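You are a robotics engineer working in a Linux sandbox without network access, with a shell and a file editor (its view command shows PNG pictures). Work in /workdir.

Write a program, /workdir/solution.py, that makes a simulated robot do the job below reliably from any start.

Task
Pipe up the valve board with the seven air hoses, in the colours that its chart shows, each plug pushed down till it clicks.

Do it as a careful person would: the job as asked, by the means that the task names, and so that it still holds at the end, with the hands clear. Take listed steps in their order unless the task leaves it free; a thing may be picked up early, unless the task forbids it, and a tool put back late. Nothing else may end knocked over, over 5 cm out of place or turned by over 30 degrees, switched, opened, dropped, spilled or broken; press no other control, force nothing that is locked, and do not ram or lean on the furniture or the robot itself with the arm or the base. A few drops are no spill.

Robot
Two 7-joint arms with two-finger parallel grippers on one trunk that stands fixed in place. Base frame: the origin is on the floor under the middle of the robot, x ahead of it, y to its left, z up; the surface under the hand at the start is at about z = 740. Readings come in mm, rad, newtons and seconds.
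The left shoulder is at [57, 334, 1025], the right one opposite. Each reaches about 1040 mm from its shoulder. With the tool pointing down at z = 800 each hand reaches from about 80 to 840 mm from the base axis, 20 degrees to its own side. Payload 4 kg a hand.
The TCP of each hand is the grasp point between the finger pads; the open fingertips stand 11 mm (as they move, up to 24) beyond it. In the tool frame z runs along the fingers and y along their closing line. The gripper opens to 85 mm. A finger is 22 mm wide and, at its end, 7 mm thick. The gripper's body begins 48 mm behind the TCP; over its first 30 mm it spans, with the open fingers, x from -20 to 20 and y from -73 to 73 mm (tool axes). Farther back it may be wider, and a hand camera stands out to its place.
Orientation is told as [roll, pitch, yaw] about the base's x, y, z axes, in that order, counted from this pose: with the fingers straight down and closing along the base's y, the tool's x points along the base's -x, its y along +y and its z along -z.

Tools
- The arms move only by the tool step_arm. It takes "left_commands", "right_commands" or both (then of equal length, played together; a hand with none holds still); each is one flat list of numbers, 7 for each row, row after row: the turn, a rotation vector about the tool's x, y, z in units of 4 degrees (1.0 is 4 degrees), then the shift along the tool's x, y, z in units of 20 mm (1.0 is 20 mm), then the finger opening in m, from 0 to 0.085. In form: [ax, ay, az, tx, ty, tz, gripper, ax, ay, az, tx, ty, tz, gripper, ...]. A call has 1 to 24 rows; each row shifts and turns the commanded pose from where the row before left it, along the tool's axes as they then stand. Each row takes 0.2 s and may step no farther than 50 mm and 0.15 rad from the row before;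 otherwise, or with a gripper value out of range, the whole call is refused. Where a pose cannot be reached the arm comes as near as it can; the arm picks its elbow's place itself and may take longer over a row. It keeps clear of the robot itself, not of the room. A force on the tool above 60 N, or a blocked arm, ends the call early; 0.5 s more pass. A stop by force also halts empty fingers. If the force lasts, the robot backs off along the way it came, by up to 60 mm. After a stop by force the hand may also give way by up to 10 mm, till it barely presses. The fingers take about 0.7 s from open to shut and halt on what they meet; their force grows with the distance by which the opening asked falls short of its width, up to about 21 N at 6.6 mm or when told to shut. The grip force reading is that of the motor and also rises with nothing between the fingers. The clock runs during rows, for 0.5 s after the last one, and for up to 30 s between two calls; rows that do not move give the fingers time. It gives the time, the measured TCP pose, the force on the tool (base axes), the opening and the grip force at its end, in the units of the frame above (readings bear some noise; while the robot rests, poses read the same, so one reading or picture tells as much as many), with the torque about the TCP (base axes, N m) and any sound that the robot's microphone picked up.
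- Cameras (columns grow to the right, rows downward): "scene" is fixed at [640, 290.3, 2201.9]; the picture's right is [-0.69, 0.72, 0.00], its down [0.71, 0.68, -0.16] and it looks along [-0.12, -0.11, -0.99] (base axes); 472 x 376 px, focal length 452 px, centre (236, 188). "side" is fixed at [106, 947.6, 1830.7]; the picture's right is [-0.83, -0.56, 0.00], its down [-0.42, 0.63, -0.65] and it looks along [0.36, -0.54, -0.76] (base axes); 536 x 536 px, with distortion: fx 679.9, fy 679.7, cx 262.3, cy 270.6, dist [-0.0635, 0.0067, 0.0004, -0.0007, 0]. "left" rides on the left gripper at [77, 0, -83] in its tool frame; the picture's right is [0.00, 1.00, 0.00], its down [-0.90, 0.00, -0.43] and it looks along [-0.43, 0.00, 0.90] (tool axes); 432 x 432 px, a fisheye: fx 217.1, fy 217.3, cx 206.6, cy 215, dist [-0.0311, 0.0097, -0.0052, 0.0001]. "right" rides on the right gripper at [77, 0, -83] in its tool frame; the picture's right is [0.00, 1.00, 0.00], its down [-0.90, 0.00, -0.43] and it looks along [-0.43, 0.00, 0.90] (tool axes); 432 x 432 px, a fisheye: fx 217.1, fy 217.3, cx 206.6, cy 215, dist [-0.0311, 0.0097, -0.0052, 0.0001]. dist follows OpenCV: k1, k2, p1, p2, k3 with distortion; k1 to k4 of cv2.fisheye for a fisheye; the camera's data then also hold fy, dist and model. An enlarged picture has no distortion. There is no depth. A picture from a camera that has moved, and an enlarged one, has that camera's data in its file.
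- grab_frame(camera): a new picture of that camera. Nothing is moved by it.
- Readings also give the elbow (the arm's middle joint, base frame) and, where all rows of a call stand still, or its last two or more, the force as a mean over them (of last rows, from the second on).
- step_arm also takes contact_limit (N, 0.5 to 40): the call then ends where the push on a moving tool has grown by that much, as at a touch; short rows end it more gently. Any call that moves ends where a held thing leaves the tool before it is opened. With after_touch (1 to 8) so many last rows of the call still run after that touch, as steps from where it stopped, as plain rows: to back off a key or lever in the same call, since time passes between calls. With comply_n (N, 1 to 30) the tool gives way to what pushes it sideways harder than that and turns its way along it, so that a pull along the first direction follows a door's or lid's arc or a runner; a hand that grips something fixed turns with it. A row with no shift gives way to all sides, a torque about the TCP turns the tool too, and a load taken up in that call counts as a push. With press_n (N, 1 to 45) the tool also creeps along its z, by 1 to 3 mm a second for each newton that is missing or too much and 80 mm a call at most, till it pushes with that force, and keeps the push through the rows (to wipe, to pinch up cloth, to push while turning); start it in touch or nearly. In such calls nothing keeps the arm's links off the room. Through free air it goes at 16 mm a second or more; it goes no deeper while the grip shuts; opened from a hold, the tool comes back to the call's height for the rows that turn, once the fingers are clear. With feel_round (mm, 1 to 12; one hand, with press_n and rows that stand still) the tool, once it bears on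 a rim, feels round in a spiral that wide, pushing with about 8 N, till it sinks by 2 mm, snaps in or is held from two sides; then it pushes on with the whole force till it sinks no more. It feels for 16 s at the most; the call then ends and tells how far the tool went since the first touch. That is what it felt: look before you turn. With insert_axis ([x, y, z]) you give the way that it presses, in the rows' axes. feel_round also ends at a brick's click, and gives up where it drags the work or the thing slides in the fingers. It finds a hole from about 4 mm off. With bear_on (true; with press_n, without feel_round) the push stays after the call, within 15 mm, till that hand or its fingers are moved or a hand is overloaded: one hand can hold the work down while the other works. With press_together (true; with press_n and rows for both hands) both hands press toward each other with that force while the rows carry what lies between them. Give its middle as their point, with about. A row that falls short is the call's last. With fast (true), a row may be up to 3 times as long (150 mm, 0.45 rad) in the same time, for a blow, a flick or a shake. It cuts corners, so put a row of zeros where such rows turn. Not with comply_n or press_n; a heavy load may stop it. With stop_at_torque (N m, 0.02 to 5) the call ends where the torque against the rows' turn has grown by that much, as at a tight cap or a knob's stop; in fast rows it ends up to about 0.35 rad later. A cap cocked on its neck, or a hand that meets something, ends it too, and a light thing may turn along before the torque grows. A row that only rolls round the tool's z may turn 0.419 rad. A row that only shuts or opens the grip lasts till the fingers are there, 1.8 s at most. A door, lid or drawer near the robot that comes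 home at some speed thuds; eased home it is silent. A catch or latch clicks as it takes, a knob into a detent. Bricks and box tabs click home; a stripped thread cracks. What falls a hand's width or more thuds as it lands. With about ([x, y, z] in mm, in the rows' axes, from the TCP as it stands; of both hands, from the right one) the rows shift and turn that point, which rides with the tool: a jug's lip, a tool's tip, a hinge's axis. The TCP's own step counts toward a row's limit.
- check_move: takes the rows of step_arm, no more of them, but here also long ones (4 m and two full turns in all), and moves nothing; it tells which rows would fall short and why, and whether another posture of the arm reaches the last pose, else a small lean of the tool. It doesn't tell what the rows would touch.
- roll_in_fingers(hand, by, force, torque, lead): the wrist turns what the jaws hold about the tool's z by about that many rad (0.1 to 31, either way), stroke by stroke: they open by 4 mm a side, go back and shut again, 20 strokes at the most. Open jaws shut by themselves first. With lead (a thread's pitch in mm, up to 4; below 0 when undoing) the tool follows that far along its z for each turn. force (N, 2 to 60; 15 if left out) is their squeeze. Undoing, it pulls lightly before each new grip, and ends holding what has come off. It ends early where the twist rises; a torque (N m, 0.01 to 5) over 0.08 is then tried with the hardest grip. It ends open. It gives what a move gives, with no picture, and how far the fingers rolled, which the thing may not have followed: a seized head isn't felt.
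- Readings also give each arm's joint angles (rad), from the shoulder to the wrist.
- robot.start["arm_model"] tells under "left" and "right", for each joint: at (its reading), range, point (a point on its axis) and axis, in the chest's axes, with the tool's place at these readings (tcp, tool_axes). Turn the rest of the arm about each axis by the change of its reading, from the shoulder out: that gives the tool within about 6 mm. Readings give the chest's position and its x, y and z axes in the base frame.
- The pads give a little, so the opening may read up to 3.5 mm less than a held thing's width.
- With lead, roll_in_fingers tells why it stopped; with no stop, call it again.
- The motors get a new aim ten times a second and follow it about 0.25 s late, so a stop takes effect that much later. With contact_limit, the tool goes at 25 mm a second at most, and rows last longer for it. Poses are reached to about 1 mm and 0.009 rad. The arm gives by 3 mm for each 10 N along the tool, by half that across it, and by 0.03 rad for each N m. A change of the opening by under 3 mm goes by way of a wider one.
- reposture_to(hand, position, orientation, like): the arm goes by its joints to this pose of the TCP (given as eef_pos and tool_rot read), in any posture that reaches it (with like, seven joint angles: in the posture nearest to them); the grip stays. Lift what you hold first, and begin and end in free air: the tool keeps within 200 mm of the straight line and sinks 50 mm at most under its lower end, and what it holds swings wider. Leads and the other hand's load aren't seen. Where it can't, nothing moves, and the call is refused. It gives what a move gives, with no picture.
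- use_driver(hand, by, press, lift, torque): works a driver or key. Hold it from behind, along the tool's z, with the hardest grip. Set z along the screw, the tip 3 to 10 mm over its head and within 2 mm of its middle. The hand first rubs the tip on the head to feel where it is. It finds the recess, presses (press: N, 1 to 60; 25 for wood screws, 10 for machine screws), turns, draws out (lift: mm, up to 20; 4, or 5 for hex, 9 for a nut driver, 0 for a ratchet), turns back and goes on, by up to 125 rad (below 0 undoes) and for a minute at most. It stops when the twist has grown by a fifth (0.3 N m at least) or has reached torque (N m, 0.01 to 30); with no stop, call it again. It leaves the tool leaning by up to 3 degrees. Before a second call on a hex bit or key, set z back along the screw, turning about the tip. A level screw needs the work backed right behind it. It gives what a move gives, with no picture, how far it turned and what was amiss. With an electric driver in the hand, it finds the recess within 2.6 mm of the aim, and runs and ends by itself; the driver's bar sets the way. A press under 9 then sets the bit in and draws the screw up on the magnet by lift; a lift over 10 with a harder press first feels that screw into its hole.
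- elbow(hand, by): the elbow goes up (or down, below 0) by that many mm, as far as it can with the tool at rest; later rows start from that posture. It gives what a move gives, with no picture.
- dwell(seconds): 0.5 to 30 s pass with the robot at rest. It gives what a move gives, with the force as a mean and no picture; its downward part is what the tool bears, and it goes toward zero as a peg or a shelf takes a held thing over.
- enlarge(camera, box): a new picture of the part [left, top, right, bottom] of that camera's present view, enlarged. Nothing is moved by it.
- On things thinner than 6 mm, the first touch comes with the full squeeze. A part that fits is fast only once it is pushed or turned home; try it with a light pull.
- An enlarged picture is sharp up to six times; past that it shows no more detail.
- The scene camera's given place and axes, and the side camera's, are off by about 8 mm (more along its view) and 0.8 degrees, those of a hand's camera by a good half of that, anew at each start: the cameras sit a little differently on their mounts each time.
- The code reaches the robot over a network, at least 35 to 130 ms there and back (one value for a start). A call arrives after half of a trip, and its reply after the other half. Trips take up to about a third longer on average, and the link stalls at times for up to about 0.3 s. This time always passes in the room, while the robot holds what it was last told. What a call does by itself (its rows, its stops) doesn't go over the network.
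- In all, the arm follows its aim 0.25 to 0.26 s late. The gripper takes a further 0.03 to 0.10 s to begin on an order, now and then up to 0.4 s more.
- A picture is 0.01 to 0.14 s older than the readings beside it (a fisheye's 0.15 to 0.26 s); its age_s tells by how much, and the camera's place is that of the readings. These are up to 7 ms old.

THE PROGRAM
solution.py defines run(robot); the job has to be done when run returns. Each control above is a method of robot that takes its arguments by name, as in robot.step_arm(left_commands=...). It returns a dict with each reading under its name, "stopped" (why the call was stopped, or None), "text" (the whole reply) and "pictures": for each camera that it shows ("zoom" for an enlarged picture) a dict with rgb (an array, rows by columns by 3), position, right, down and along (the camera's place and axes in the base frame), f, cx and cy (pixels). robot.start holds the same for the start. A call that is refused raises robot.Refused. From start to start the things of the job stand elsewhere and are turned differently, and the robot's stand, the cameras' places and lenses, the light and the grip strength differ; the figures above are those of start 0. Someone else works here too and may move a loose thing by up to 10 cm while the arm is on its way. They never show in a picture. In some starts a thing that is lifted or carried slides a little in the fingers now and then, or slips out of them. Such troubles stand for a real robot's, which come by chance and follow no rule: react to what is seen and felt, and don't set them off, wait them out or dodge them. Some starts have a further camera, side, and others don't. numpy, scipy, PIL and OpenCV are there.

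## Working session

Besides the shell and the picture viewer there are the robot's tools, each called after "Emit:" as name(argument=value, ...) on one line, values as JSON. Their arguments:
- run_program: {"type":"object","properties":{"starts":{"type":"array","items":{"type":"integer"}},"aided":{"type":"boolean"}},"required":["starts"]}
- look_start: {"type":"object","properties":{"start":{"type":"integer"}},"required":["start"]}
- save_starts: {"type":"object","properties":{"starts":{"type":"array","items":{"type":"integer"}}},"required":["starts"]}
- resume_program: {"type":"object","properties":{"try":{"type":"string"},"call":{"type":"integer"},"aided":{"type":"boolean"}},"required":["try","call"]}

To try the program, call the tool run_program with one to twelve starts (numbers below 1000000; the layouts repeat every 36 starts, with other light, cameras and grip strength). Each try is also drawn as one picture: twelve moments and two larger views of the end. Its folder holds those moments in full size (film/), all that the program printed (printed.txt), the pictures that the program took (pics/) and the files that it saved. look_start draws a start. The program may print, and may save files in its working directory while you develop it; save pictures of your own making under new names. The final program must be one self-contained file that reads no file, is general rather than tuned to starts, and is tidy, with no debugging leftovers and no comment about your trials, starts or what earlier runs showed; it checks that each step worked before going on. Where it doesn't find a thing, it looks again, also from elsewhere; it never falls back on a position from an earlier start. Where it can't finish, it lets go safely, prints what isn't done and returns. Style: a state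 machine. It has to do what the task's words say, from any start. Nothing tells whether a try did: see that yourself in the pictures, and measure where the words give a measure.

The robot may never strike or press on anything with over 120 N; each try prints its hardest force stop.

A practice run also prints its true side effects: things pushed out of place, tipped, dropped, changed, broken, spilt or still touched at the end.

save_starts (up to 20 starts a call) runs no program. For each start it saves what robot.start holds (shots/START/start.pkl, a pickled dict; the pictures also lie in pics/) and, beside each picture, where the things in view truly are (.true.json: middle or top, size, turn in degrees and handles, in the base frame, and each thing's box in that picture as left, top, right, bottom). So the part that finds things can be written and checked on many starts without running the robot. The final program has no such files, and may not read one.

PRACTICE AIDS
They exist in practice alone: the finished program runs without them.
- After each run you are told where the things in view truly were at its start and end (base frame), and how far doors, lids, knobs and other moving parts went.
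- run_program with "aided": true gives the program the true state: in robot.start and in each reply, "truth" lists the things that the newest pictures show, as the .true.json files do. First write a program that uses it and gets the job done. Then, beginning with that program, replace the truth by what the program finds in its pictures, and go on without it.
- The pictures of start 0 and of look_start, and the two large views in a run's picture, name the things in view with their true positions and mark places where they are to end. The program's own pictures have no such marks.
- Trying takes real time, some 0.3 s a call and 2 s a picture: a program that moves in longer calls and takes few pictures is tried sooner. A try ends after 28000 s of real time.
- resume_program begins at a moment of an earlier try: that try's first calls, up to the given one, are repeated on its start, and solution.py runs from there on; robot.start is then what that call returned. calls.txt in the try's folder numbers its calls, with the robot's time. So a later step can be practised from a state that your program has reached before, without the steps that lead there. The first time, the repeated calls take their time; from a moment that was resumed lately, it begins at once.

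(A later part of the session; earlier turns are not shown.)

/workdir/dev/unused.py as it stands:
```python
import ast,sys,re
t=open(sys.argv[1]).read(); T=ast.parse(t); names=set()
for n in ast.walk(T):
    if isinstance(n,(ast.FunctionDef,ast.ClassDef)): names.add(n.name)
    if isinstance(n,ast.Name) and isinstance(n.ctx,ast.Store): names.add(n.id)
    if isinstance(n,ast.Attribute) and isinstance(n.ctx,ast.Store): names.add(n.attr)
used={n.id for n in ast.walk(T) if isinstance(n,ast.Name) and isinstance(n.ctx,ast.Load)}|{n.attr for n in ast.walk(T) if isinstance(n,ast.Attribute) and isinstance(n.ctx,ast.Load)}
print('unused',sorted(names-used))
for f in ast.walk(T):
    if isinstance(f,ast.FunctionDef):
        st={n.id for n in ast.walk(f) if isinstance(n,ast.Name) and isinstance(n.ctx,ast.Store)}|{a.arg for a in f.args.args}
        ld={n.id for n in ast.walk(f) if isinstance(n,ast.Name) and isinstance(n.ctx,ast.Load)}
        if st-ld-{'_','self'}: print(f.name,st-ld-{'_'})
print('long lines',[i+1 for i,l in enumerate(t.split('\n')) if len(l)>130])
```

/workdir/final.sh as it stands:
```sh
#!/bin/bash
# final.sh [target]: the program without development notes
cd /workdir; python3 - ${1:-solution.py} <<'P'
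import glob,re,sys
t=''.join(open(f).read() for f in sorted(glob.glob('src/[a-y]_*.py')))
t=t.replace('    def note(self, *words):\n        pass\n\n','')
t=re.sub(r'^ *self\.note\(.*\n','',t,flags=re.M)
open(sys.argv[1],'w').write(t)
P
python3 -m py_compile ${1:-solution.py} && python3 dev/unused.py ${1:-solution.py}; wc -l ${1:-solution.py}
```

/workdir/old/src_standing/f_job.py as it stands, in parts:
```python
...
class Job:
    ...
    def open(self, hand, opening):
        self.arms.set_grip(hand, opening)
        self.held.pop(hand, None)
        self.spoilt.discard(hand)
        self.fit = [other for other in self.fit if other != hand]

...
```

Emit:
run_program(starts=[124,125,126,127,128,129,130,131,132,133,134,135])

```text
start 124: the program ran to its end; ended at 1262 s after 775 calls; force stops 0; side effects: none; picture: runs/060_start124/film.png
truly, at the start (base frame, mm): red air hose middle [379.0, 306.0, 743.0]; red hose plug middle [413.0, 198.0, 746.0], turned -153.0 degrees; red hose plug middle [449.0, 217.0, 746.0], turned 28.0 degrees; blue air hose middle [505.0, 287.0, 743.0]; blue hose plug middle [493.0, 174.0, 746.0], turned -177.0 degrees; blue hose plug middle [533.0, 176.0, 746.0], turned 4.0 degrees; blue air hose middle [592.0, -456.0, 743.0]; blue hose plug middle [552.0, -349.0, 746.0], turned -170.0 degrees; blue hose plug middle [591.0, -342.0, 746.0], turned 11.0 degrees; blue air hose middle [670.0, 314.0, 743.0]; blue hose plug middle [661.0, 201.0, 746.0], turned -175.0 degrees; blue hose plug middle [701.0, 205.0, 746.0], turned 6.0 degrees; white air hose middle [429.0, -476.0, 743.0]; white hose plug middle [434.0, -362.0, 746.0], turned 167.0 degrees; white hose plug middle [473.0, -371.0, 746.0], turned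 167.0 degrees; white air hose middle [592.0, 303.0, 743.0]
truly, at the end (base frame, mm): red air hose middle [587.0, 18.0, 852.0]; red hose plug middle [529.0, 65.0, 808.0], turned 82.0 degrees; red hose plug middle [654.0, 66.0, 800.0], turned 166.0 degrees; blue air hose middle [580.0, -81.0, 821.0]; blue hose plug middle [555.0, -10.0, 810.0], turned 68.0 degrees; blue hose plug middle [654.0, -89.0, 800.0], turned 174.0 degrees; blue air hose middle [585.0, -164.0, 856.0]; blue hose plug middle [555.0, -209.0, 810.0], turned 85.0 degrees; blue hose plug middle [654.0, -190.0, 800.0], turned 13.0 degrees; blue air hose middle [627.0, -86.0, 863.0]; blue hose plug middle [555.0, -110.0, 810.0], turned 100.0 degrees; blue hose plug middle [654.0, 10.0, 800.0], turned 164.0 degrees; white air hose middle [590.0, -172.0, 852.0]; white hose plug middle [510.0, -209.0, 810.0], turned 94.0 degrees; white hose plug middle [654.0, -230.0, 800.0], turned 14.0 degrees; white air hose middle [601.0, -122.0, 850.0]
All fourteen plugs have clicked into their ports.

start 125: the program ran to its end; ended at 1303 s after 850 calls; force stops 0; side effects: none; picture: runs/060_start125/film.png
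truly, at the start (base frame, mm): red air hose middle [445.0, 418.0, 743.0]; red hose plug middle [430.0, 306.0, 746.0], turned -178.0 degrees; red hose plug middle [470.0, 307.0, 746.0], turned 3.0 degrees; blue air hose middle [514.0, 411.0, 743.0]; blue hose plug middle [519.0, 298.0, 746.0], turned -168.0 degrees; blue hose plug middle [558.0, 307.0, 746.0], turned 13.0 degrees; blue air hose middle [591.0, -324.0, 743.0]; blue hose plug middle [566.0, -213.0, 746.0], turned -178.0 degrees; blue hose plug middle [606.0, -211.0, 746.0], turned 3.0 degrees; blue air hose middle [655.0, 439.0, 745.0]; blue hose plug middle [705.0, 337.0, 747.0], turned -132.0 degrees; blue hose plug middle [743.0, 366.0, 747.0], turned -132.0 degrees; white air hose middle [465.0, -302.0, 743.0]; white hose plug middle [473.0, -188.0, 746.0], turned 165.0 degrees; white hose plug middle [512.0, -198.0, 746.0], turned 165.0 degrees; white air hose middle [678.0, 424.0, 744.0]
truly, at the end (base frame, mm): red air hose middle [636.0, 168.0, 841.0]; red hose plug middle [579.0, 215.0, 808.0], turned 97.0 degrees; red hose plug middle [704.0, 215.0, 800.0], turned 174.0 degrees; blue air hose middle [631.0, 71.0, 823.0]; blue hose plug middle [605.0, 141.0, 810.0], turned 82.0 degrees; blue hose plug middle [704.0, 60.0, 800.0], turned -179.0 degrees; blue air hose middle [643.0, -2.0, 851.0]; blue hose plug middle [605.0, -60.0, 810.0], turned 88.0 degrees; blue hose plug middle [704.0, -40.0, 800.0], turned -6.0 degrees; blue air hose middle [702.0, 61.0, 854.0]; blue hose plug middle [704.0, 160.0, 800.0], turned 87.0 degrees; blue hose plug middle [605.0, 40.0, 810.0], turned 88.0 degrees; white air hose middle [631.0, 110.0, 831.0]; white hose plug middle [520.0, 140.0, 810.0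], turned 118.0 degrees; white hose plug middle [704.0, 20.0, 800.0], turned -1.0 degrees; white air hose middle [649.0, 27.0, 850.0]
Trouble in pick: a hand was stopped on its way: stopped in row 10 (right hand): the held thing left the tool; the commanded pose is now the measured one
All fourteen plugs have clicked into their ports.

start 126: the program ran to its end; ended at 1226 s after 823 calls; force stops 0; side effects: none; picture: runs/060_start126/film.png
truly, at the start (base frame, mm): red air hose middle [417.0, 416.0, 743.0]; red hose plug middle [451.0, 308.0, 746.0], turned -152.0 degrees; red hose plug middle [486.0, 326.0, 746.0], turned -153.0 degrees; blue air hose middle [586.0, 425.0, 746.0]; blue hose plug middle [536.0, 328.0, 747.0], turned -45.0 degrees; blue hose plug middle [567.0, 316.0, 746.0], turned -8.0 degrees; blue air hose middle [652.0, -281.0, 743.0]; blue hose plug middle [579.0, -192.0, 746.0], turned -151.0 degrees; blue hose plug middle [614.0, -173.0, 746.0], turned 30.0 degrees; blue air hose middle [708.0, 432.0, 743.0]; blue hose plug middle [695.0, 319.0, 746.0], turned -177.0 degrees; blue hose plug middle [735.0, 321.0, 746.0], turned 4.0 degrees; white air hose middle [536.0, -279.0, 743.0]; white hose plug middle [489.0, -176.0, 746.0], turned -166.0 degrees; white hose plug middle [528.0, -166.0, 746.0], turned -166.0 degrees; white air hose middle [645.0, 423.0, 743.0]
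truly, at the end (base frame, mm): red air hose middle [636.0, 170.0, 844.0]; red hose plug middle [580.0, 215.0, 808.0], turned 111.0 degrees; red hose plug middle [704.0, 215.0, 800.0], turned 175.0 degrees; blue air hose middle [628.0, 64.0, 828.0]; blue hose plug middle [704.0, 60.0, 800.0], turned -10.0 degrees; blue hose plug middle [605.0, 140.0, 810.0], turned -134.0 degrees; blue air hose middle [677.0, -39.0, 907.0]; blue hose plug middle [704.0, -40.0, 800.0], turned 82.0 degrees; blue hose plug middle [605.0, -60.0, 810.0], turned 104.0 degrees; blue air hose middle [701.0, 65.0, 869.0]; blue hose plug middle [704.0, 160.0, 800.0], turned 98.0 degrees; blue hose plug middle [605.0, 39.0, 810.0], turned 88.0 degrees; white air hose middle [629.0, 111.0, 829.0]; white hose plug middle [519.0, 140.0, 810.0], turned 121.0 degrees; white hose plug middle [704.0, 20.0, 800.0], turned -5.0 degrees; white air hose middle [625.0, 51.0, 826.0]
All fourteen plugs have clicked into their ports.

start 127: the program ran to its end; ended at 1210 s after 811 calls; force stops 0; side effects: none; picture: runs/060_start127/film.png
truly, at the start (base frame, mm): red air hose middle [374.0, 399.0, 743.0]; red hose plug middle [342.0, 291.0, 746.0], turned 173.0 degrees; red hose plug middle [381.0, 286.0, 746.0], turned -6.0 degrees; blue air hose middle [446.0, 363.0, 743.0]; blue hose plug middle [437.0, 250.0, 746.0], turned -175.0 degrees; blue hose plug middle [477.0, 254.0, 746.0], turned 6.0 degrees; blue air hose middle [521.0, -370.0, 744.0]; blue hose plug middle [499.0, -254.0, 746.0], turned 4.0 degrees; blue hose plug middle [537.0, -261.0, 746.0], turned 2.0 degrees; blue air hose middle [625.0, 369.0, 743.0]; blue hose plug middle [663.0, 262.0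, 746.0], turned -151.0 degrees; blue hose plug middle [698.0, 282.0, 746.0], turned 30.0 degrees; white air hose middle [317.0, -331.0, 743.0]; white hose plug middle [359.0, -226.0, 746.0], turned -32.0 degrees; white hose plug middle [393.0, -247.0, 746.0], turned -32.0 degrees; white air hose middle [538.0, 375.0, 743.0]
truly, at the end (base frame, mm): red air hose middle [534.0, 120.0, 836.0]; red hose plug middle [479.0, 166.0, 808.0], turned 108.0 degrees; red hose plug middle [604.0, 165.0, 800.0], turned 166.0 degrees; blue air hose middle [602.0, 7.0, 840.0]; blue hose plug middle [604.0, 110.0, 800.0], turned 84.0 degrees; blue hose plug middle [505.0, -10.0, 810.0], turned 80.0 degrees; blue air hose middle [540.0, -53.0, 836.0]; blue hose plug middle [505.0, -110.0, 810.0], turned 87.0 degrees; blue hose plug middle [604.0, -90.0, 800.0], turned 11.0 degrees; blue air hose middle [529.0, 25.0, 819.0]; blue hose plug middle [505.0, 90.0, 810.0], turned 66.0 degrees; blue hose plug middle [604.0, 10.0, 800.0], turned 164.0 degrees; white air hose middle [532.0, -81.0, 837.0]; white hose plug middle [460.0, -110.0, 810.0], turned 82.0 degrees; white hose plug middle [604.0, -130.0, 800.0], turned 13.0 degrees; white air hose middle [526.0, -5.0, 843.0]
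All fourteen plugs have clicked into their ports.

start 128: the program ran to its end; ended at 1300 s after 858 calls; force stops 0; side effects: none; picture: runs/060_start128/film.png
truly, at the start (base frame, mm): red air hose middle [403.0, 409.0, 743.0]; red hose plug middle [371.0, 300.0, 746.0], turned 173.0 degrees; red hose plug middle [410.0, 295.0, 746.0], turned -6.0 degrees; blue air hose middle [501.0, 410.0, 745.0]; blue hose plug middle [450.0, 307.0, 746.0], turned 165.0 degrees; blue hose plug middle [488.0, 300.0, 746.0], turned 162.0 degrees; blue air hose middle [512.0, -310.0, 743.0]; blue hose plug middle [499.0, -197.0, 746.0], turned 176.0 degrees; blue hose plug middle [539.0, -200.0, 746.0], turned -3.0 degrees; blue air hose middle [703.0, 441.0, 743.0]; blue hose plug middle [669.0, 335.0, 746.0], turned 165.0 degrees; blue hose plug middle [707.0, 325.0, 746.0], turned -14.0 degrees; white air hose middle [440.0, -316.0, 743.0]; white hose plug middle [397.0, -211.0, 746.0], turned -168.0 degrees; white hose plug middle [437.0, -203.0, 746.0], turned -169.0 degrees; white air hose middle [543.0, 410.0, 743.0]
truly, at the end (base frame, mm): red air hose middle [535.0, 168.0, 840.0]; red hose plug middle [480.0, 215.0, 808.0], turned 94.0 degrees; red hose plug middle [604.0, 215.0, 800.0], turned 165.0 degrees; blue air hose middle [529.0, 74.0, 821.0]; blue hose plug middle [504.0, 140.0, 810.0], turned 93.0 degrees; blue hose plug middle [604.0, 60.0, 800.0], turned 165.0 degrees; blue air hose middle [542.0, 1.0, 845.0]; blue hose plug middle [505.0, -60.0, 810.0], turned 105.0 degrees; blue hose plug middle [604.0, -39.0, 800.0], turned 12.0 degrees; blue air hose middle [603.0, 61.0, 850.0]; blue hose plug middle [604.0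, 160.0, 800.0], turned 79.0 degrees; blue hose plug middle [504.0, 39.0, 810.0], turned 89.0 degrees; white air hose middle [541.0, -25.0, 849.0]; white hose plug middle [459.0, -60.0, 810.0], turned 97.0 degrees; white hose plug middle [604.0, -81.0, 800.0], turned 13.0 degrees; white air hose middle [547.0, 25.0, 846.0]
All fourteen plugs have clicked into their ports.

start 129: the program ran to its end; ended at 1253 s after 797 calls; force stops 0; side effects: none; picture: runs/060_start129/film.png
truly, at the start (base frame, mm): red air hose middle [410.0, 279.0, 743.0]; red hose plug middle [381.0, 169.0, 746.0], turned 175.0 degrees; red hose plug middle [421.0, 166.0, 746.0], turned -4.0 degrees; blue air hose middle [513.0, 265.0, 743.0]; blue hose plug middle [490.0, 154.0, 746.0], turned 178.0 degrees; blue hose plug middle [530.0, 152.0, 746.0], turned -1.0 degrees; blue air hose middle [562.0, -440.0, 743.0]; blue hose plug middle [523.0, -333.0, 746.0], turned -171.0 degrees; blue hose plug middle [563.0, -326.0, 746.0], turned 10.0 degrees; blue air hose middle [686.0, 295.0, 745.0]; blue hose plug middle [692.0, 182.0, 746.0], turned -178.0 degrees; blue hose plug middle [728.0, 196.0, 747.0], turned -4.0 degrees; white air hose middle [432.0, -462.0, 743.0]; white hose plug middle [423.0, -349.0, 746.0], turned 174.0 degrees; white hose plug middle [463.0, -353.0, 746.0], turned 174.0 degrees; white air hose middle [615.0, 271.0, 743.0]
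truly, at the end (base frame, mm): red air hose middle [585.0, 17.0, 839.0]; red hose plug middle [531.0, 65.0, 808.0], turned 90.0 degrees; red hose plug middle [653.0, 65.0, 800.0], turned 165.0 degrees; blue air hose middle [579.0, -77.0, 820.0]; blue hose plug middle [555.0, -10.0, 810.0], turned 86.0 degrees; blue hose plug middle [654.0, -90.0, 800.0], turned 177.0 degrees; blue air hose middle [597.0, -152.0, 849.0]; blue hose plug middle [555.0, -210.0, 810.0], turned 87.0 degrees; blue hose plug middle [654.0, -189.0, 800.0], turned 11.0 degrees; blue air hose middle [619.0, -78.0, 847.0]; blue hose plug middle [654.0, 10.0, 800.0], turned -8.0 degrees; blue hose plug middle [554.0, -110.0, 810.0], turned -76.0 degrees; white air hose middle [589.0, -176.0, 848.0]; white hose plug middle [510.0, -210.0, 810.0], turned 83.0 degrees; white hose plug middle [654.0, -230.0, 800.0], turned 11.0 degrees; white air hose middle [597.0, -124.0, 846.0]
All fourteen plugs have clicked into their ports.

start 130: the program ran to its end; ended at 1327 s after 790 calls; force stops 0; side effects: none; picture: runs/060_start130/film.png
truly, at the start (base frame, mm): red air hose middle [341.0, 440.0, 743.0]; red hose plug middle [349.0, 326.0, 746.0], turned -167.0 degrees; red hose plug middle [387.0, 336.0, 746.0], turned 14.0 degrees; blue air hose middle [477.0, 463.0, 743.0]; blue hose plug middle [439.0, 357.0, 746.0], turned 170.0 degrees; blue hose plug middle [478.0, 350.0, 746.0], turned -9.0 degrees; blue air hose middle [440.0, -284.0, 743.0]; blue hose plug middle [475.0, -177.0, 746.0], turned 157.0 degrees; blue hose plug middle [510.0, -194.0, 746.0], turned 150.0 degrees; blue air hose middle [642.0, 454.0, 743.0]; blue hose plug middle [608.0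, 346.0, 746.0], turned 172.0 degrees; blue hose plug middle [648.0, 341.0, 746.0], turned -7.0 degrees; white air hose middle [364.0, -330.0, 743.0]; white hose plug middle [389.0, -219.0, 746.0], turned -18.0 degrees; white hose plug middle [402.0, -227.0, 746.0], turned 167.0 degrees; white air hose middle [559.0, 462.0, 743.0]
truly, at the end (base frame, mm): red air hose middle [534.0, 174.0, 837.0]; red hose plug middle [479.0, 216.0, 808.0], turned 111.0 degrees; red hose plug middle [604.0, 215.0, 800.0], turned 166.0 degrees; blue air hose middle [529.0, 75.0, 820.0]; blue hose plug middle [505.0, 140.0, 810.0], turned 82.0 degrees; blue hose plug middle [604.0, 60.0, 800.0], turned 166.0 degrees; blue air hose middle [542.0, 4.0, 844.0]; blue hose plug middle [505.0, -59.0, 810.0], turned 115.0 degrees; blue hose plug middle [604.0, -40.0, 800.0], turned 14.0 degrees; blue air hose middle [604.0, 61.0, 845.0]; blue hose plug middle [604.0, 160.0, 800.0], turned 83.0 degrees; blue hose plug middle [505.0, 40.0, 810.0], turned 89.0 degrees; white air hose middle [524.0, -39.0, 845.0]; white hose plug middle [459.0, -59.0, 810.0], turned 80.0 degrees; white hose plug middle [604.0, -80.0, 800.0], turned 15.0 degrees; white air hose middle [525.0, 48.0, 845.0]
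All fourteen plugs have clicked into their ports.

start 131: the program ran to its end; ended at 1282 s after 835 calls; force stops 0; side effects: none; picture: runs/060_start131/film.png
truly, at the start (base frame, mm): red air hose middle [394.0, 305.0, 743.0]; red hose plug middle [362.0, 196.0, 746.0], turned 172.0 degrees; red hose plug middle [402.0, 191.0, 746.0], turned -6.0 degrees; blue air hose middle [455.0, 308.0, 743.0]; blue hose plug middle [441.0, 195.0, 746.0], turned -177.0 degrees; blue hose plug middle [481.0, 197.0, 746.0], turned 4.0 degrees; blue air hose middle [539.0, -409.0, 743.0]; blue hose plug middle [487.0, -307.0, 746.0], turned -163.0 degrees; blue hose plug middle [526.0, -296.0, 746.0], turned 17.0 degrees; blue air hose middle [623.0, 362.0, 743.0]; blue hose plug middle [597.0, 247.0, 746.0], turned 1.0 degrees; blue hose plug middle [637.0, 253.0, 746.0], turned -3.0 degrees; white air hose middle [354.0, -403.0, 743.0]; white hose plug middle [381.0, -292.0, 746.0], turned 156.0 degrees; white hose plug middle [417.0, -309.0, 746.0], turned 156.0 degrees; white air hose middle [561.0, 361.0, 743.0]
truly, at the end (base frame, mm): red air hose middle [535.0, 69.0, 844.0]; red hose plug middle [479.0, 115.0, 808.0], turned 101.0 degrees; red hose plug middle [604.0, 115.0, 800.0], turned 166.0 degrees; blue air hose middle [601.0, -40.0, 853.0]; blue hose plug middle [604.0, 60.0, 800.0], turned 88.0 degrees; blue hose plug middle [504.0, -60.0, 810.0], turned 76.0 degrees; blue air hose middle [574.0, -94.0, 872.0]; blue hose plug middle [604.0, -140.0, 800.0], turned 96.0 degrees; blue hose plug middle [504.0, -160.0, 810.0], turned 105.0 degrees; blue air hose middle [532.0, -33.0, 823.0]; blue hose plug middle [505.0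, 40.0, 810.0], turned 65.0 degrees; blue hose plug middle [604.0, -39.0, 800.0], turned 165.0 degrees; white air hose middle [538.0, -126.0, 861.0]; white hose plug middle [460.0, -160.0, 810.0], turned 90.0 degrees; white hose plug middle [604.0, -180.0, 800.0], turned 14.0 degrees; white air hose middle [529.0, -60.0, 849.0]
Trouble in pick: a hand was stopped on its way: stopped in row 9 (left hand): the held thing left the tool; the commanded pose is now the measured one
All fourteen plugs have clicked into their ports.

start 132: the program ran to its end; ended at 1447 s after 1030 calls; force stops 0; side effects: none; picture: runs/060_start132/film.png
truly, at the start (base frame, mm): red air hose middle [382.0, 323.0, 743.0]; red hose plug middle [359.0, 213.0, 746.0], turned -2.0 degrees; red hose plug middle [397.0, 210.0, 746.0], turned -1.0 degrees; blue air hose middle [419.0, 319.0, 745.0]; blue hose plug middle [463.0, 206.0, 746.0], turned 27.0 degrees; blue hose plug middle [483.0, 239.0, 746.0], turned 20.0 degrees; blue air hose middle [482.0, -407.0, 743.0]; blue hose plug middle [496.0, -294.0, 746.0], turned 162.0 degrees; blue hose plug middle [534.0, -306.0, 746.0], turned -17.0 degrees; blue air hose middle [651.0, 301.0, 743.0]; blue hose plug middle [625.0, 190.0, 746.0], turned 177.0 degrees; blue hose plug middle [665.0, 188.0, 746.0], turned -2.0 degrees; white air hose middle [360.0, -426.0, 743.0]; white hose plug middle [394.0, -317.0, 746.0], turned 152.0 degrees; white hose plug middle [430.0, -336.0, 746.0], turned 152.0 degrees; white air hose middle [521.0, 320.0, 743.0]
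truly, at the end (base frame, mm): red air hose middle [534.0, 69.0, 842.0]; red hose plug middle [480.0, 115.0, 808.0], turned 101.0 degrees; red hose plug middle [603.0, 115.0, 800.0], turned 164.0 degrees; blue air hose middle [531.0, -30.0, 823.0]; blue hose plug middle [504.0, 40.0, 810.0], turned 65.0 degrees; blue hose plug middle [604.0, -40.0, 800.0], turned 167.0 degrees; blue air hose middle [542.0, -99.0, 845.0]; blue hose plug middle [505.0, -159.0, 810.0], turned 101.0 degrees; blue hose plug middle [604.0, -140.0, 800.0], turned 12.0 degrees; blue air hose middle [601.0, -41.0, 850.0]; blue hose plug middle [604.0, 60.0, 800.0], turned 78.0 degrees; blue hose plug middle [504.0, -60.0, 810.0], turned 82.0 degrees; white air hose middle [536.0, -126.0, 849.0]; white hose plug middle [459.0, -160.0, 810.0], turned 91.0 degrees; white hose plug middle [604.0, -180.0, 800.0], turned 14.0 degrees; white air hose middle [548.0, -72.0, 847.0]
All fourteen plugs have clicked into their ports.

start 133: the program ran to its end; ended at 1201 s after 797 calls; force stops 0; side effects: none; picture: runs/060_start133/film.png
truly, at the start (base frame, mm): red air hose middle [410.0, 266.0, 743.0]; red hose plug middle [366.0, 163.0, 746.0], turned -14.0 degrees; red hose plug middle [404.0, 152.0, 746.0], turned -11.0 degrees; blue air hose middle [472.0, 312.0, 743.0]; blue hose plug middle [447.0, 201.0, 746.0], turned -1.0 degrees; blue hose plug middle [487.0, 200.0, 746.0], turned 177.0 degrees; blue air hose middle [487.0, -446.0, 743.0]; blue hose plug middle [501.0, -333.0, 746.0], turned 162.0 degrees; blue hose plug middle [539.0, -345.0, 746.0], turned -17.0 degrees; blue air hose middle [646.0, 294.0, 743.0]; blue hose plug middle [615.0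, 185.0, 746.0], turned 174.0 degrees; blue hose plug middle [655.0, 181.0, 746.0], turned -5.0 degrees; white air hose middle [367.0, -444.0, 743.0]; white hose plug middle [342.0, -333.0, 746.0], turned -178.0 degrees; white hose plug middle [382.0, -331.0, 746.0], turned -178.0 degrees; white air hose middle [575.0, 298.0, 743.0]
truly, at the end (base frame, mm): red air hose middle [537.0, 17.0, 842.0]; red hose plug middle [480.0, 65.0, 808.0], turned 86.0 degrees; red hose plug middle [604.0, 65.0, 800.0], turned 165.0 degrees; blue air hose middle [531.0, -78.0, 823.0]; blue hose plug middle [505.0, -10.0, 810.0], turned 73.0 degrees; blue hose plug middle [604.0, -89.0, 800.0], turned 164.0 degrees; blue air hose middle [588.0, -251.0, 850.0]; blue hose plug middle [604.0, -190.0, 800.0], turned 96.0 degrees; blue hose plug middle [505.0, -210.0, 810.0], turned 94.0 degrees; blue air hose middle [603.0, -89.0, 858.0]; blue hose plug middle [604.0, 10.0, 800.0], turned 83.0 degrees; blue hose plug middle [505.0, -110.0, 810.0], turned 80.0 degrees; white air hose middle [534.0, -174.0, 847.0]; white hose plug middle [460.0, -210.0, 810.0], turned 86.0 degrees; white hose plug middle [604.0, -229.0, 800.0], turned 14.0 degrees; white air hose middle [548.0, -122.0, 849.0]
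All fourteen plugs have clicked into their ports.

start 134: the program ran to its end; ended at 1369 s after 902 calls; force stops 0; side effects: none; picture: runs/060_start134/film.png
truly, at the start (base frame, mm): red air hose middle [519.0, 430.0, 745.0]; red hose plug middle [459.0, 330.0, 746.0], turned 147.0 degrees; red hose plug middle [488.0, 334.0, 748.0], turned -50.0 degrees; blue air hose middle [549.0, 449.0, 744.0]; blue hose plug middle [536.0, 343.0, 746.0], turned 6.0 degrees; blue hose plug middle [570.0, 332.0, 746.0], turned 2.0 degrees; blue air hose middle [644.0, -278.0, 743.0]; blue hose plug middle [595.0, -175.0, 746.0], turned -165.0 degrees; blue hose plug middle [633.0, -164.0, 746.0], turned 16.0 degrees; blue air hose middle [724.0, 441.0, 743.0]; blue hose plug middle [700.0, 330.0, 746.0], turned 177.0 degrees; blue hose plug middle [740.0, 328.0, 746.0], turned -2.0 degrees; white air hose middle [491.0, -327.0, 743.0]; white hose plug middle [475.0, -214.0, 746.0], turned 178.0 degrees; white hose plug middle [515.0, -216.0, 746.0], turned 178.0 degrees; white air hose middle [633.0, 465.0, 743.0]
truly, at the end (base frame, mm): red air hose middle [634.0, 168.0, 842.0]; red hose plug middle [704.0, 215.0, 800.0], turned 5.0 degrees; red hose plug middle [579.0, 214.0, 808.0], turned -75.0 degrees; blue air hose middle [635.0, 65.0, 827.0]; blue hose plug middle [605.0, 140.0, 810.0], turned 69.0 degrees; blue hose plug middle [704.0, 60.0, 800.0], turned -178.0 degrees; blue air hose middle [672.0, -14.0, 899.0]; blue hose plug middle [704.0, -40.0, 800.0], turned 93.0 degrees; blue hose plug middle [605.0, -60.0, 810.0], turned 102.0 degrees; blue air hose middle [703.0, 63.0, 861.0]; blue hose plug middle [704.0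, 160.0, 800.0], turned 77.0 degrees; blue hose plug middle [605.0, 40.0, 810.0], turned 107.0 degrees; white air hose middle [631.0, 110.0, 835.0]; white hose plug middle [519.0, 140.0, 810.0], turned 111.0 degrees; white hose plug middle [704.0, 20.0, 800.0], turned -5.0 degrees; white air hose middle [650.0, 27.0, 862.0]
All fourteen plugs have clicked into their ports.

start 135: the program ran to its end; ended at 1366 s after 890 calls; force stops 0; side effects: none; picture: runs/060_start135/film.png
truly, at the start (base frame, mm): red air hose middle [380.0, 297.0, 744.0]; red hose plug middle [370.0, 182.0, 746.0], turned -177.0 degrees; red hose plug middle [409.0, 189.0, 746.0], turned 4.0 degrees; blue air hose middle [424.0, 314.0, 744.0]; blue hose plug middle [454.0, 205.0, 746.0], turned 22.0 degrees; blue hose plug middle [487.0, 221.0, 746.0], turned 24.0 degrees; blue air hose middle [509.0, -395.0, 745.0]; blue hose plug middle [472.0, -287.0, 746.0], turned -172.0 degrees; blue hose plug middle [510.0, -281.0, 746.0], turned -171.0 degrees; blue air hose middle [687.0, 358.0, 743.0]; blue hose plug middle [626.0, 262.0, 746.0], turned 156.0 degrees; blue hose plug middle [663.0, 246.0, 746.0], turned -23.0 degrees; white air hose middle [391.0, -434.0, 743.0]; white hose plug middle [363.0, -323.0, 746.0], turned -176.0 degrees; white hose plug middle [403.0, -321.0, 746.0], turned -176.0 degrees; white air hose middle [553.0, 330.0, 743.0]
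truly, at the end (base frame, mm): red air hose middle [543.0, 75.0, 823.0]; red hose plug middle [479.0, 115.0, 808.0], turned 94.0 degrees; red hose plug middle [603.0, 115.0, 800.0], turned 165.0 degrees; blue air hose middle [530.0, -54.0, 820.0]; blue hose plug middle [604.0, -40.0, 800.0], turned 83.0 degrees; blue hose plug middle [505.0, 40.0, 810.0], turned 55.0 degrees; blue air hose middle [538.0, -105.0, 827.0]; blue hose plug middle [604.0, -140.0, 800.0], turned -174.0 degrees; blue hose plug middle [505.0, -160.0, 810.0], turned -87.0 degrees; blue air hose middle [557.0, -20.0, 812.0]; blue hose plug middle [504.0, -60.0, 810.0], turned 96.0 degrees; blue hose plug middle [604.0, 60.0, 800.0], turned 159.0 degrees; white air hose middle [538.0, -127.0, 834.0]; white hose plug middle [460.0, -160.0, 810.0], turned 87.0 degrees; white hose plug middle [604.0, -180.0, 800.0], turned 13.0 degrees; white air hose middle [530.0, -47.0, 813.0]
Trouble in grip_hanging: the plug does not sit well in the fingers
All fourteen plugs have clicked into their ports.
```

```bash
cd /workdir && grep -h " side " runs/060_*/notes.txt | wc -l; grep " side .*MOVED\|in hand.*MOVED\|TROUBLE" runs/060_*/notes.txt | cut -c1-230; ./py - <<'E'
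import glob,re,numpy as np
S=[]
for f in sorted(glob.glob('/workdir/runs/060_*/notes.txt')):
    for l in open(f):
        if ' side ' in l:
            s=re.findall(r's(\d\.\d\d)>',l); S.append(float(s[-1]))
print(np.percentile(S,[0,5,10,50]))
E
grep -h " entered " runs/060_*/notes.txt | ./py -c "
import sys,re,numpy as np
z=[float(re.search(r'\[([^\]]*)\]',l)[1].split()[2]) for l in sys.stdin]
print(len(z),np.histogram(z,[0,6,8,9,10,11,12,13,20])[0])"; ls runs/060_start124 runs/060_start124/film; du -sh runs; df -h /workdir | tail -1
```

```text
84
runs/060_start124/notes.txt:232 344.9  426 in hand right MOVED <white [12.2 -0.2 32.3] az0 dip-49 sl41 s0.69>
runs/060_start125/notes.txt:736 1128.5 1444 TROUBLE a hand was stopped on its way: stopped in row 10 (right hand): the held thing left the tool; the commanded pose is now the measured one
runs/060_start128/notes.txt:736 1079.7 1403 side right MOVED <red [ 8.2 -0.  33.8] az0 dip-59 sl31 s0.00> <red [ 7.1  0.  36.8] az0 dip-57 sl33 s0.84> 
runs/060_start131/notes.txt:272 432.9  527 TROUBLE a hand was stopped on its way: stopped in row 9 (left hand): the held thing left the tool; the commanded pose is now the measured one
runs/060_start133/notes.txt:214 315.1  385 in hand right MOVED <white [10.8  0.3 32.5] az0 dip-51 sl39 s0.74>
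runs/060_start135/notes.txt:267 402.8  511 in hand left MOVED <white [ 9.5  0.1 29.1] az0 dip-59 sl31 s0.70>
runs/060_start135/notes.txt:483 713.3  885 TROUBLE the plug does not sit well in the fingers
runs/060_start135/notes.txt:561 831.1 1045 in hand right MOVED <blue [10.3 -0.  31. ] az0 dip-43 sl47 s0.66>
[0.43 0.53 0.55 0.65]
168 [ 0 58 23 24 43 17  3  0]
runs/060_start124:
calls.txt
film
film.png
log.pkl
notes.txt
pics
printed.txt
samples.pkl
solution.py
states.pkl

runs/060_start124/film:
00_0s.png
01_44s.png
02_93s.png
03_136s.png
04_196s.png
05_275s.png
06_428s.png
07_598s.png
08_755s.png
09_884s.png
10_1097s.png
11_1262s.png
19G	runs
/dev/vda        252G   21G   61G  26% /
```

```bash
cd /workdir && cat dev/ends.py; for s in $(seq 124 135); do ls runs/060_start$s/pics | tail -1; done; cat dev/mosaic.py
```

```text
import sys,glob,pickle,numpy as np,cv2
from PIL import Image
tiles=[]
for d in sorted(glob.glob('/workdir/runs/%s_*'%sys.argv[1])):
    f=sorted(glob.glob(d+'/pics/*zoom*.png'),key=lambda p:int(p.split('/')[-1].split('_')[0]))[-1]
    im=np.array(Image.open(f).convert('RGB').resize((420,420),Image.LANCZOS)); cv2.putText(im,d.split('_')[-1],(4,16),0,0.55,(255,255,0),2); tiles.append(im)
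while len(tiles)%4: tiles.append(0*tiles[0])
Image.fromarray(np.vstack([np.hstack(tiles[i:i+4]) for i in range(0,len(tiles),4)])).save('/workdir/v/m.png')
834_zoom.png
910_zoom.png
880_zoom.png
870_zoom.png
916_zoom.png
856_zoom.png
847_zoom.png
893_zoom.png
994_zoom.png
854_zoom.png
964_zoom.png
950_zoom.png
import sys, cv2, numpy as np, os
out=sys.argv[1]; ncol=int(sys.argv[2]); sz=int(sys.argv[3]); ims=[]
for f in sys.argv[4:]:
    im=cv2.imread(f); h,w=im.shape[:2]; s=sz/max(h,w)
    im=cv2.resize(im,None,fx=s,fy=s,interpolation=cv2.INTER_CUBIC if s>1 else cv2.INTER_AREA)
    c=np.zeros((sz,sz,3),np.uint8); c[:im.shape[0],:im.shape[1]]=im[:sz,:sz]
    cv2.putText(c,os.path.basename(f)[:-4],(4,16),0,0.55,(0,255,255),1,cv2.LINE_AA); ims.append(c)
while len(ims)%ncol: ims.append(ims[0]*0)
cv2.imwrite(out,np.vstack([np.hstack(ims[i:i+ncol]) for i in range(0,len(ims),ncol)]))
```

```bash
cd /workdir && ./py dev/ends.py 060
```

```text
(no output)
```

View /workdir/v/m.png

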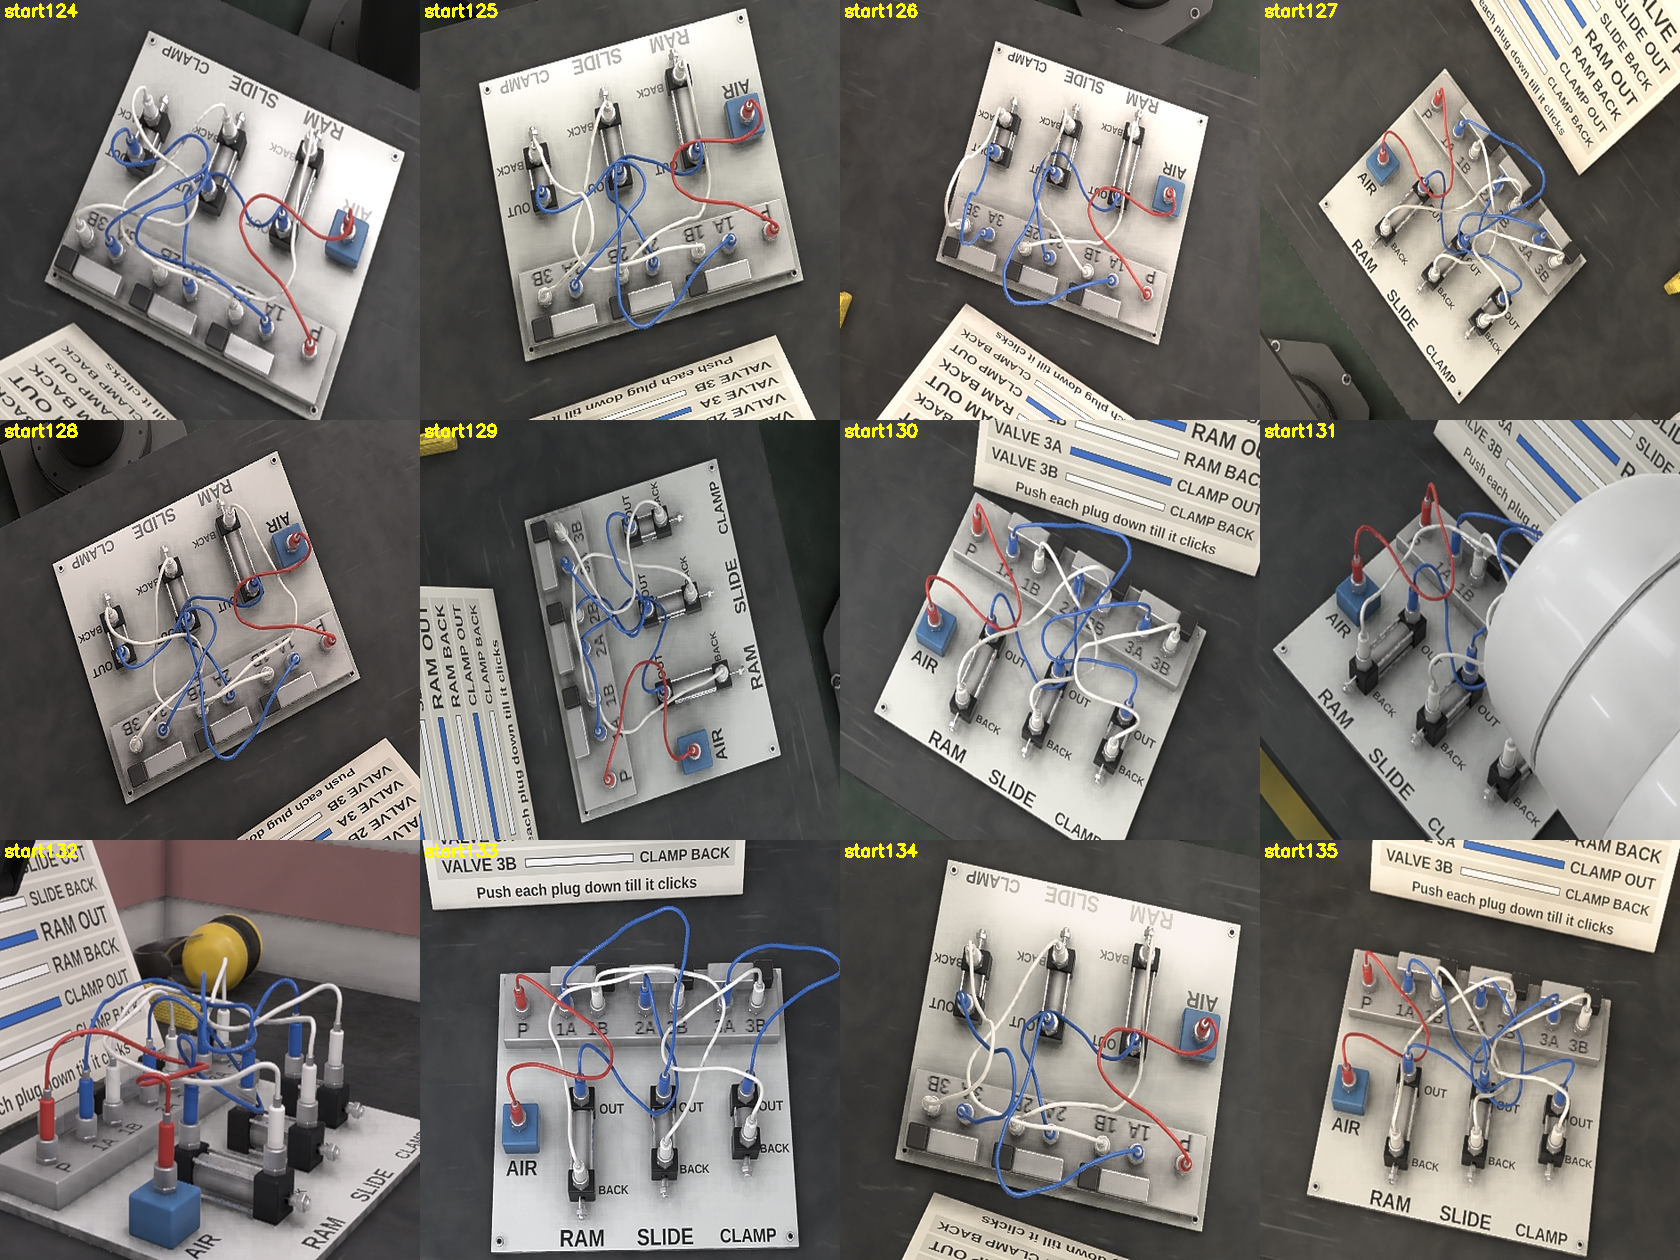

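```bash
cd /workdir && ./final.sh && cp solution.py old/final_061.py && rm -rf old/src_061 && cp -r src old/src_061 && grep -n "note\b\|print(" solution.py
```

```text
unused ['_', '__init__']
long lines []
1762 solution.py
1227:                print("Trouble in %s: %s" % (state.__name__, trouble))
1753:                print("The %s hand could not be drawn clear: %s" % (hand, trouble))
1755:        print("Not plugged in: " + ", ".join(missing) if missing else "All fourteen plugs have clicked into their ports.")
1757:            print("Not done: a plug was heard to come out of its port again.")
```

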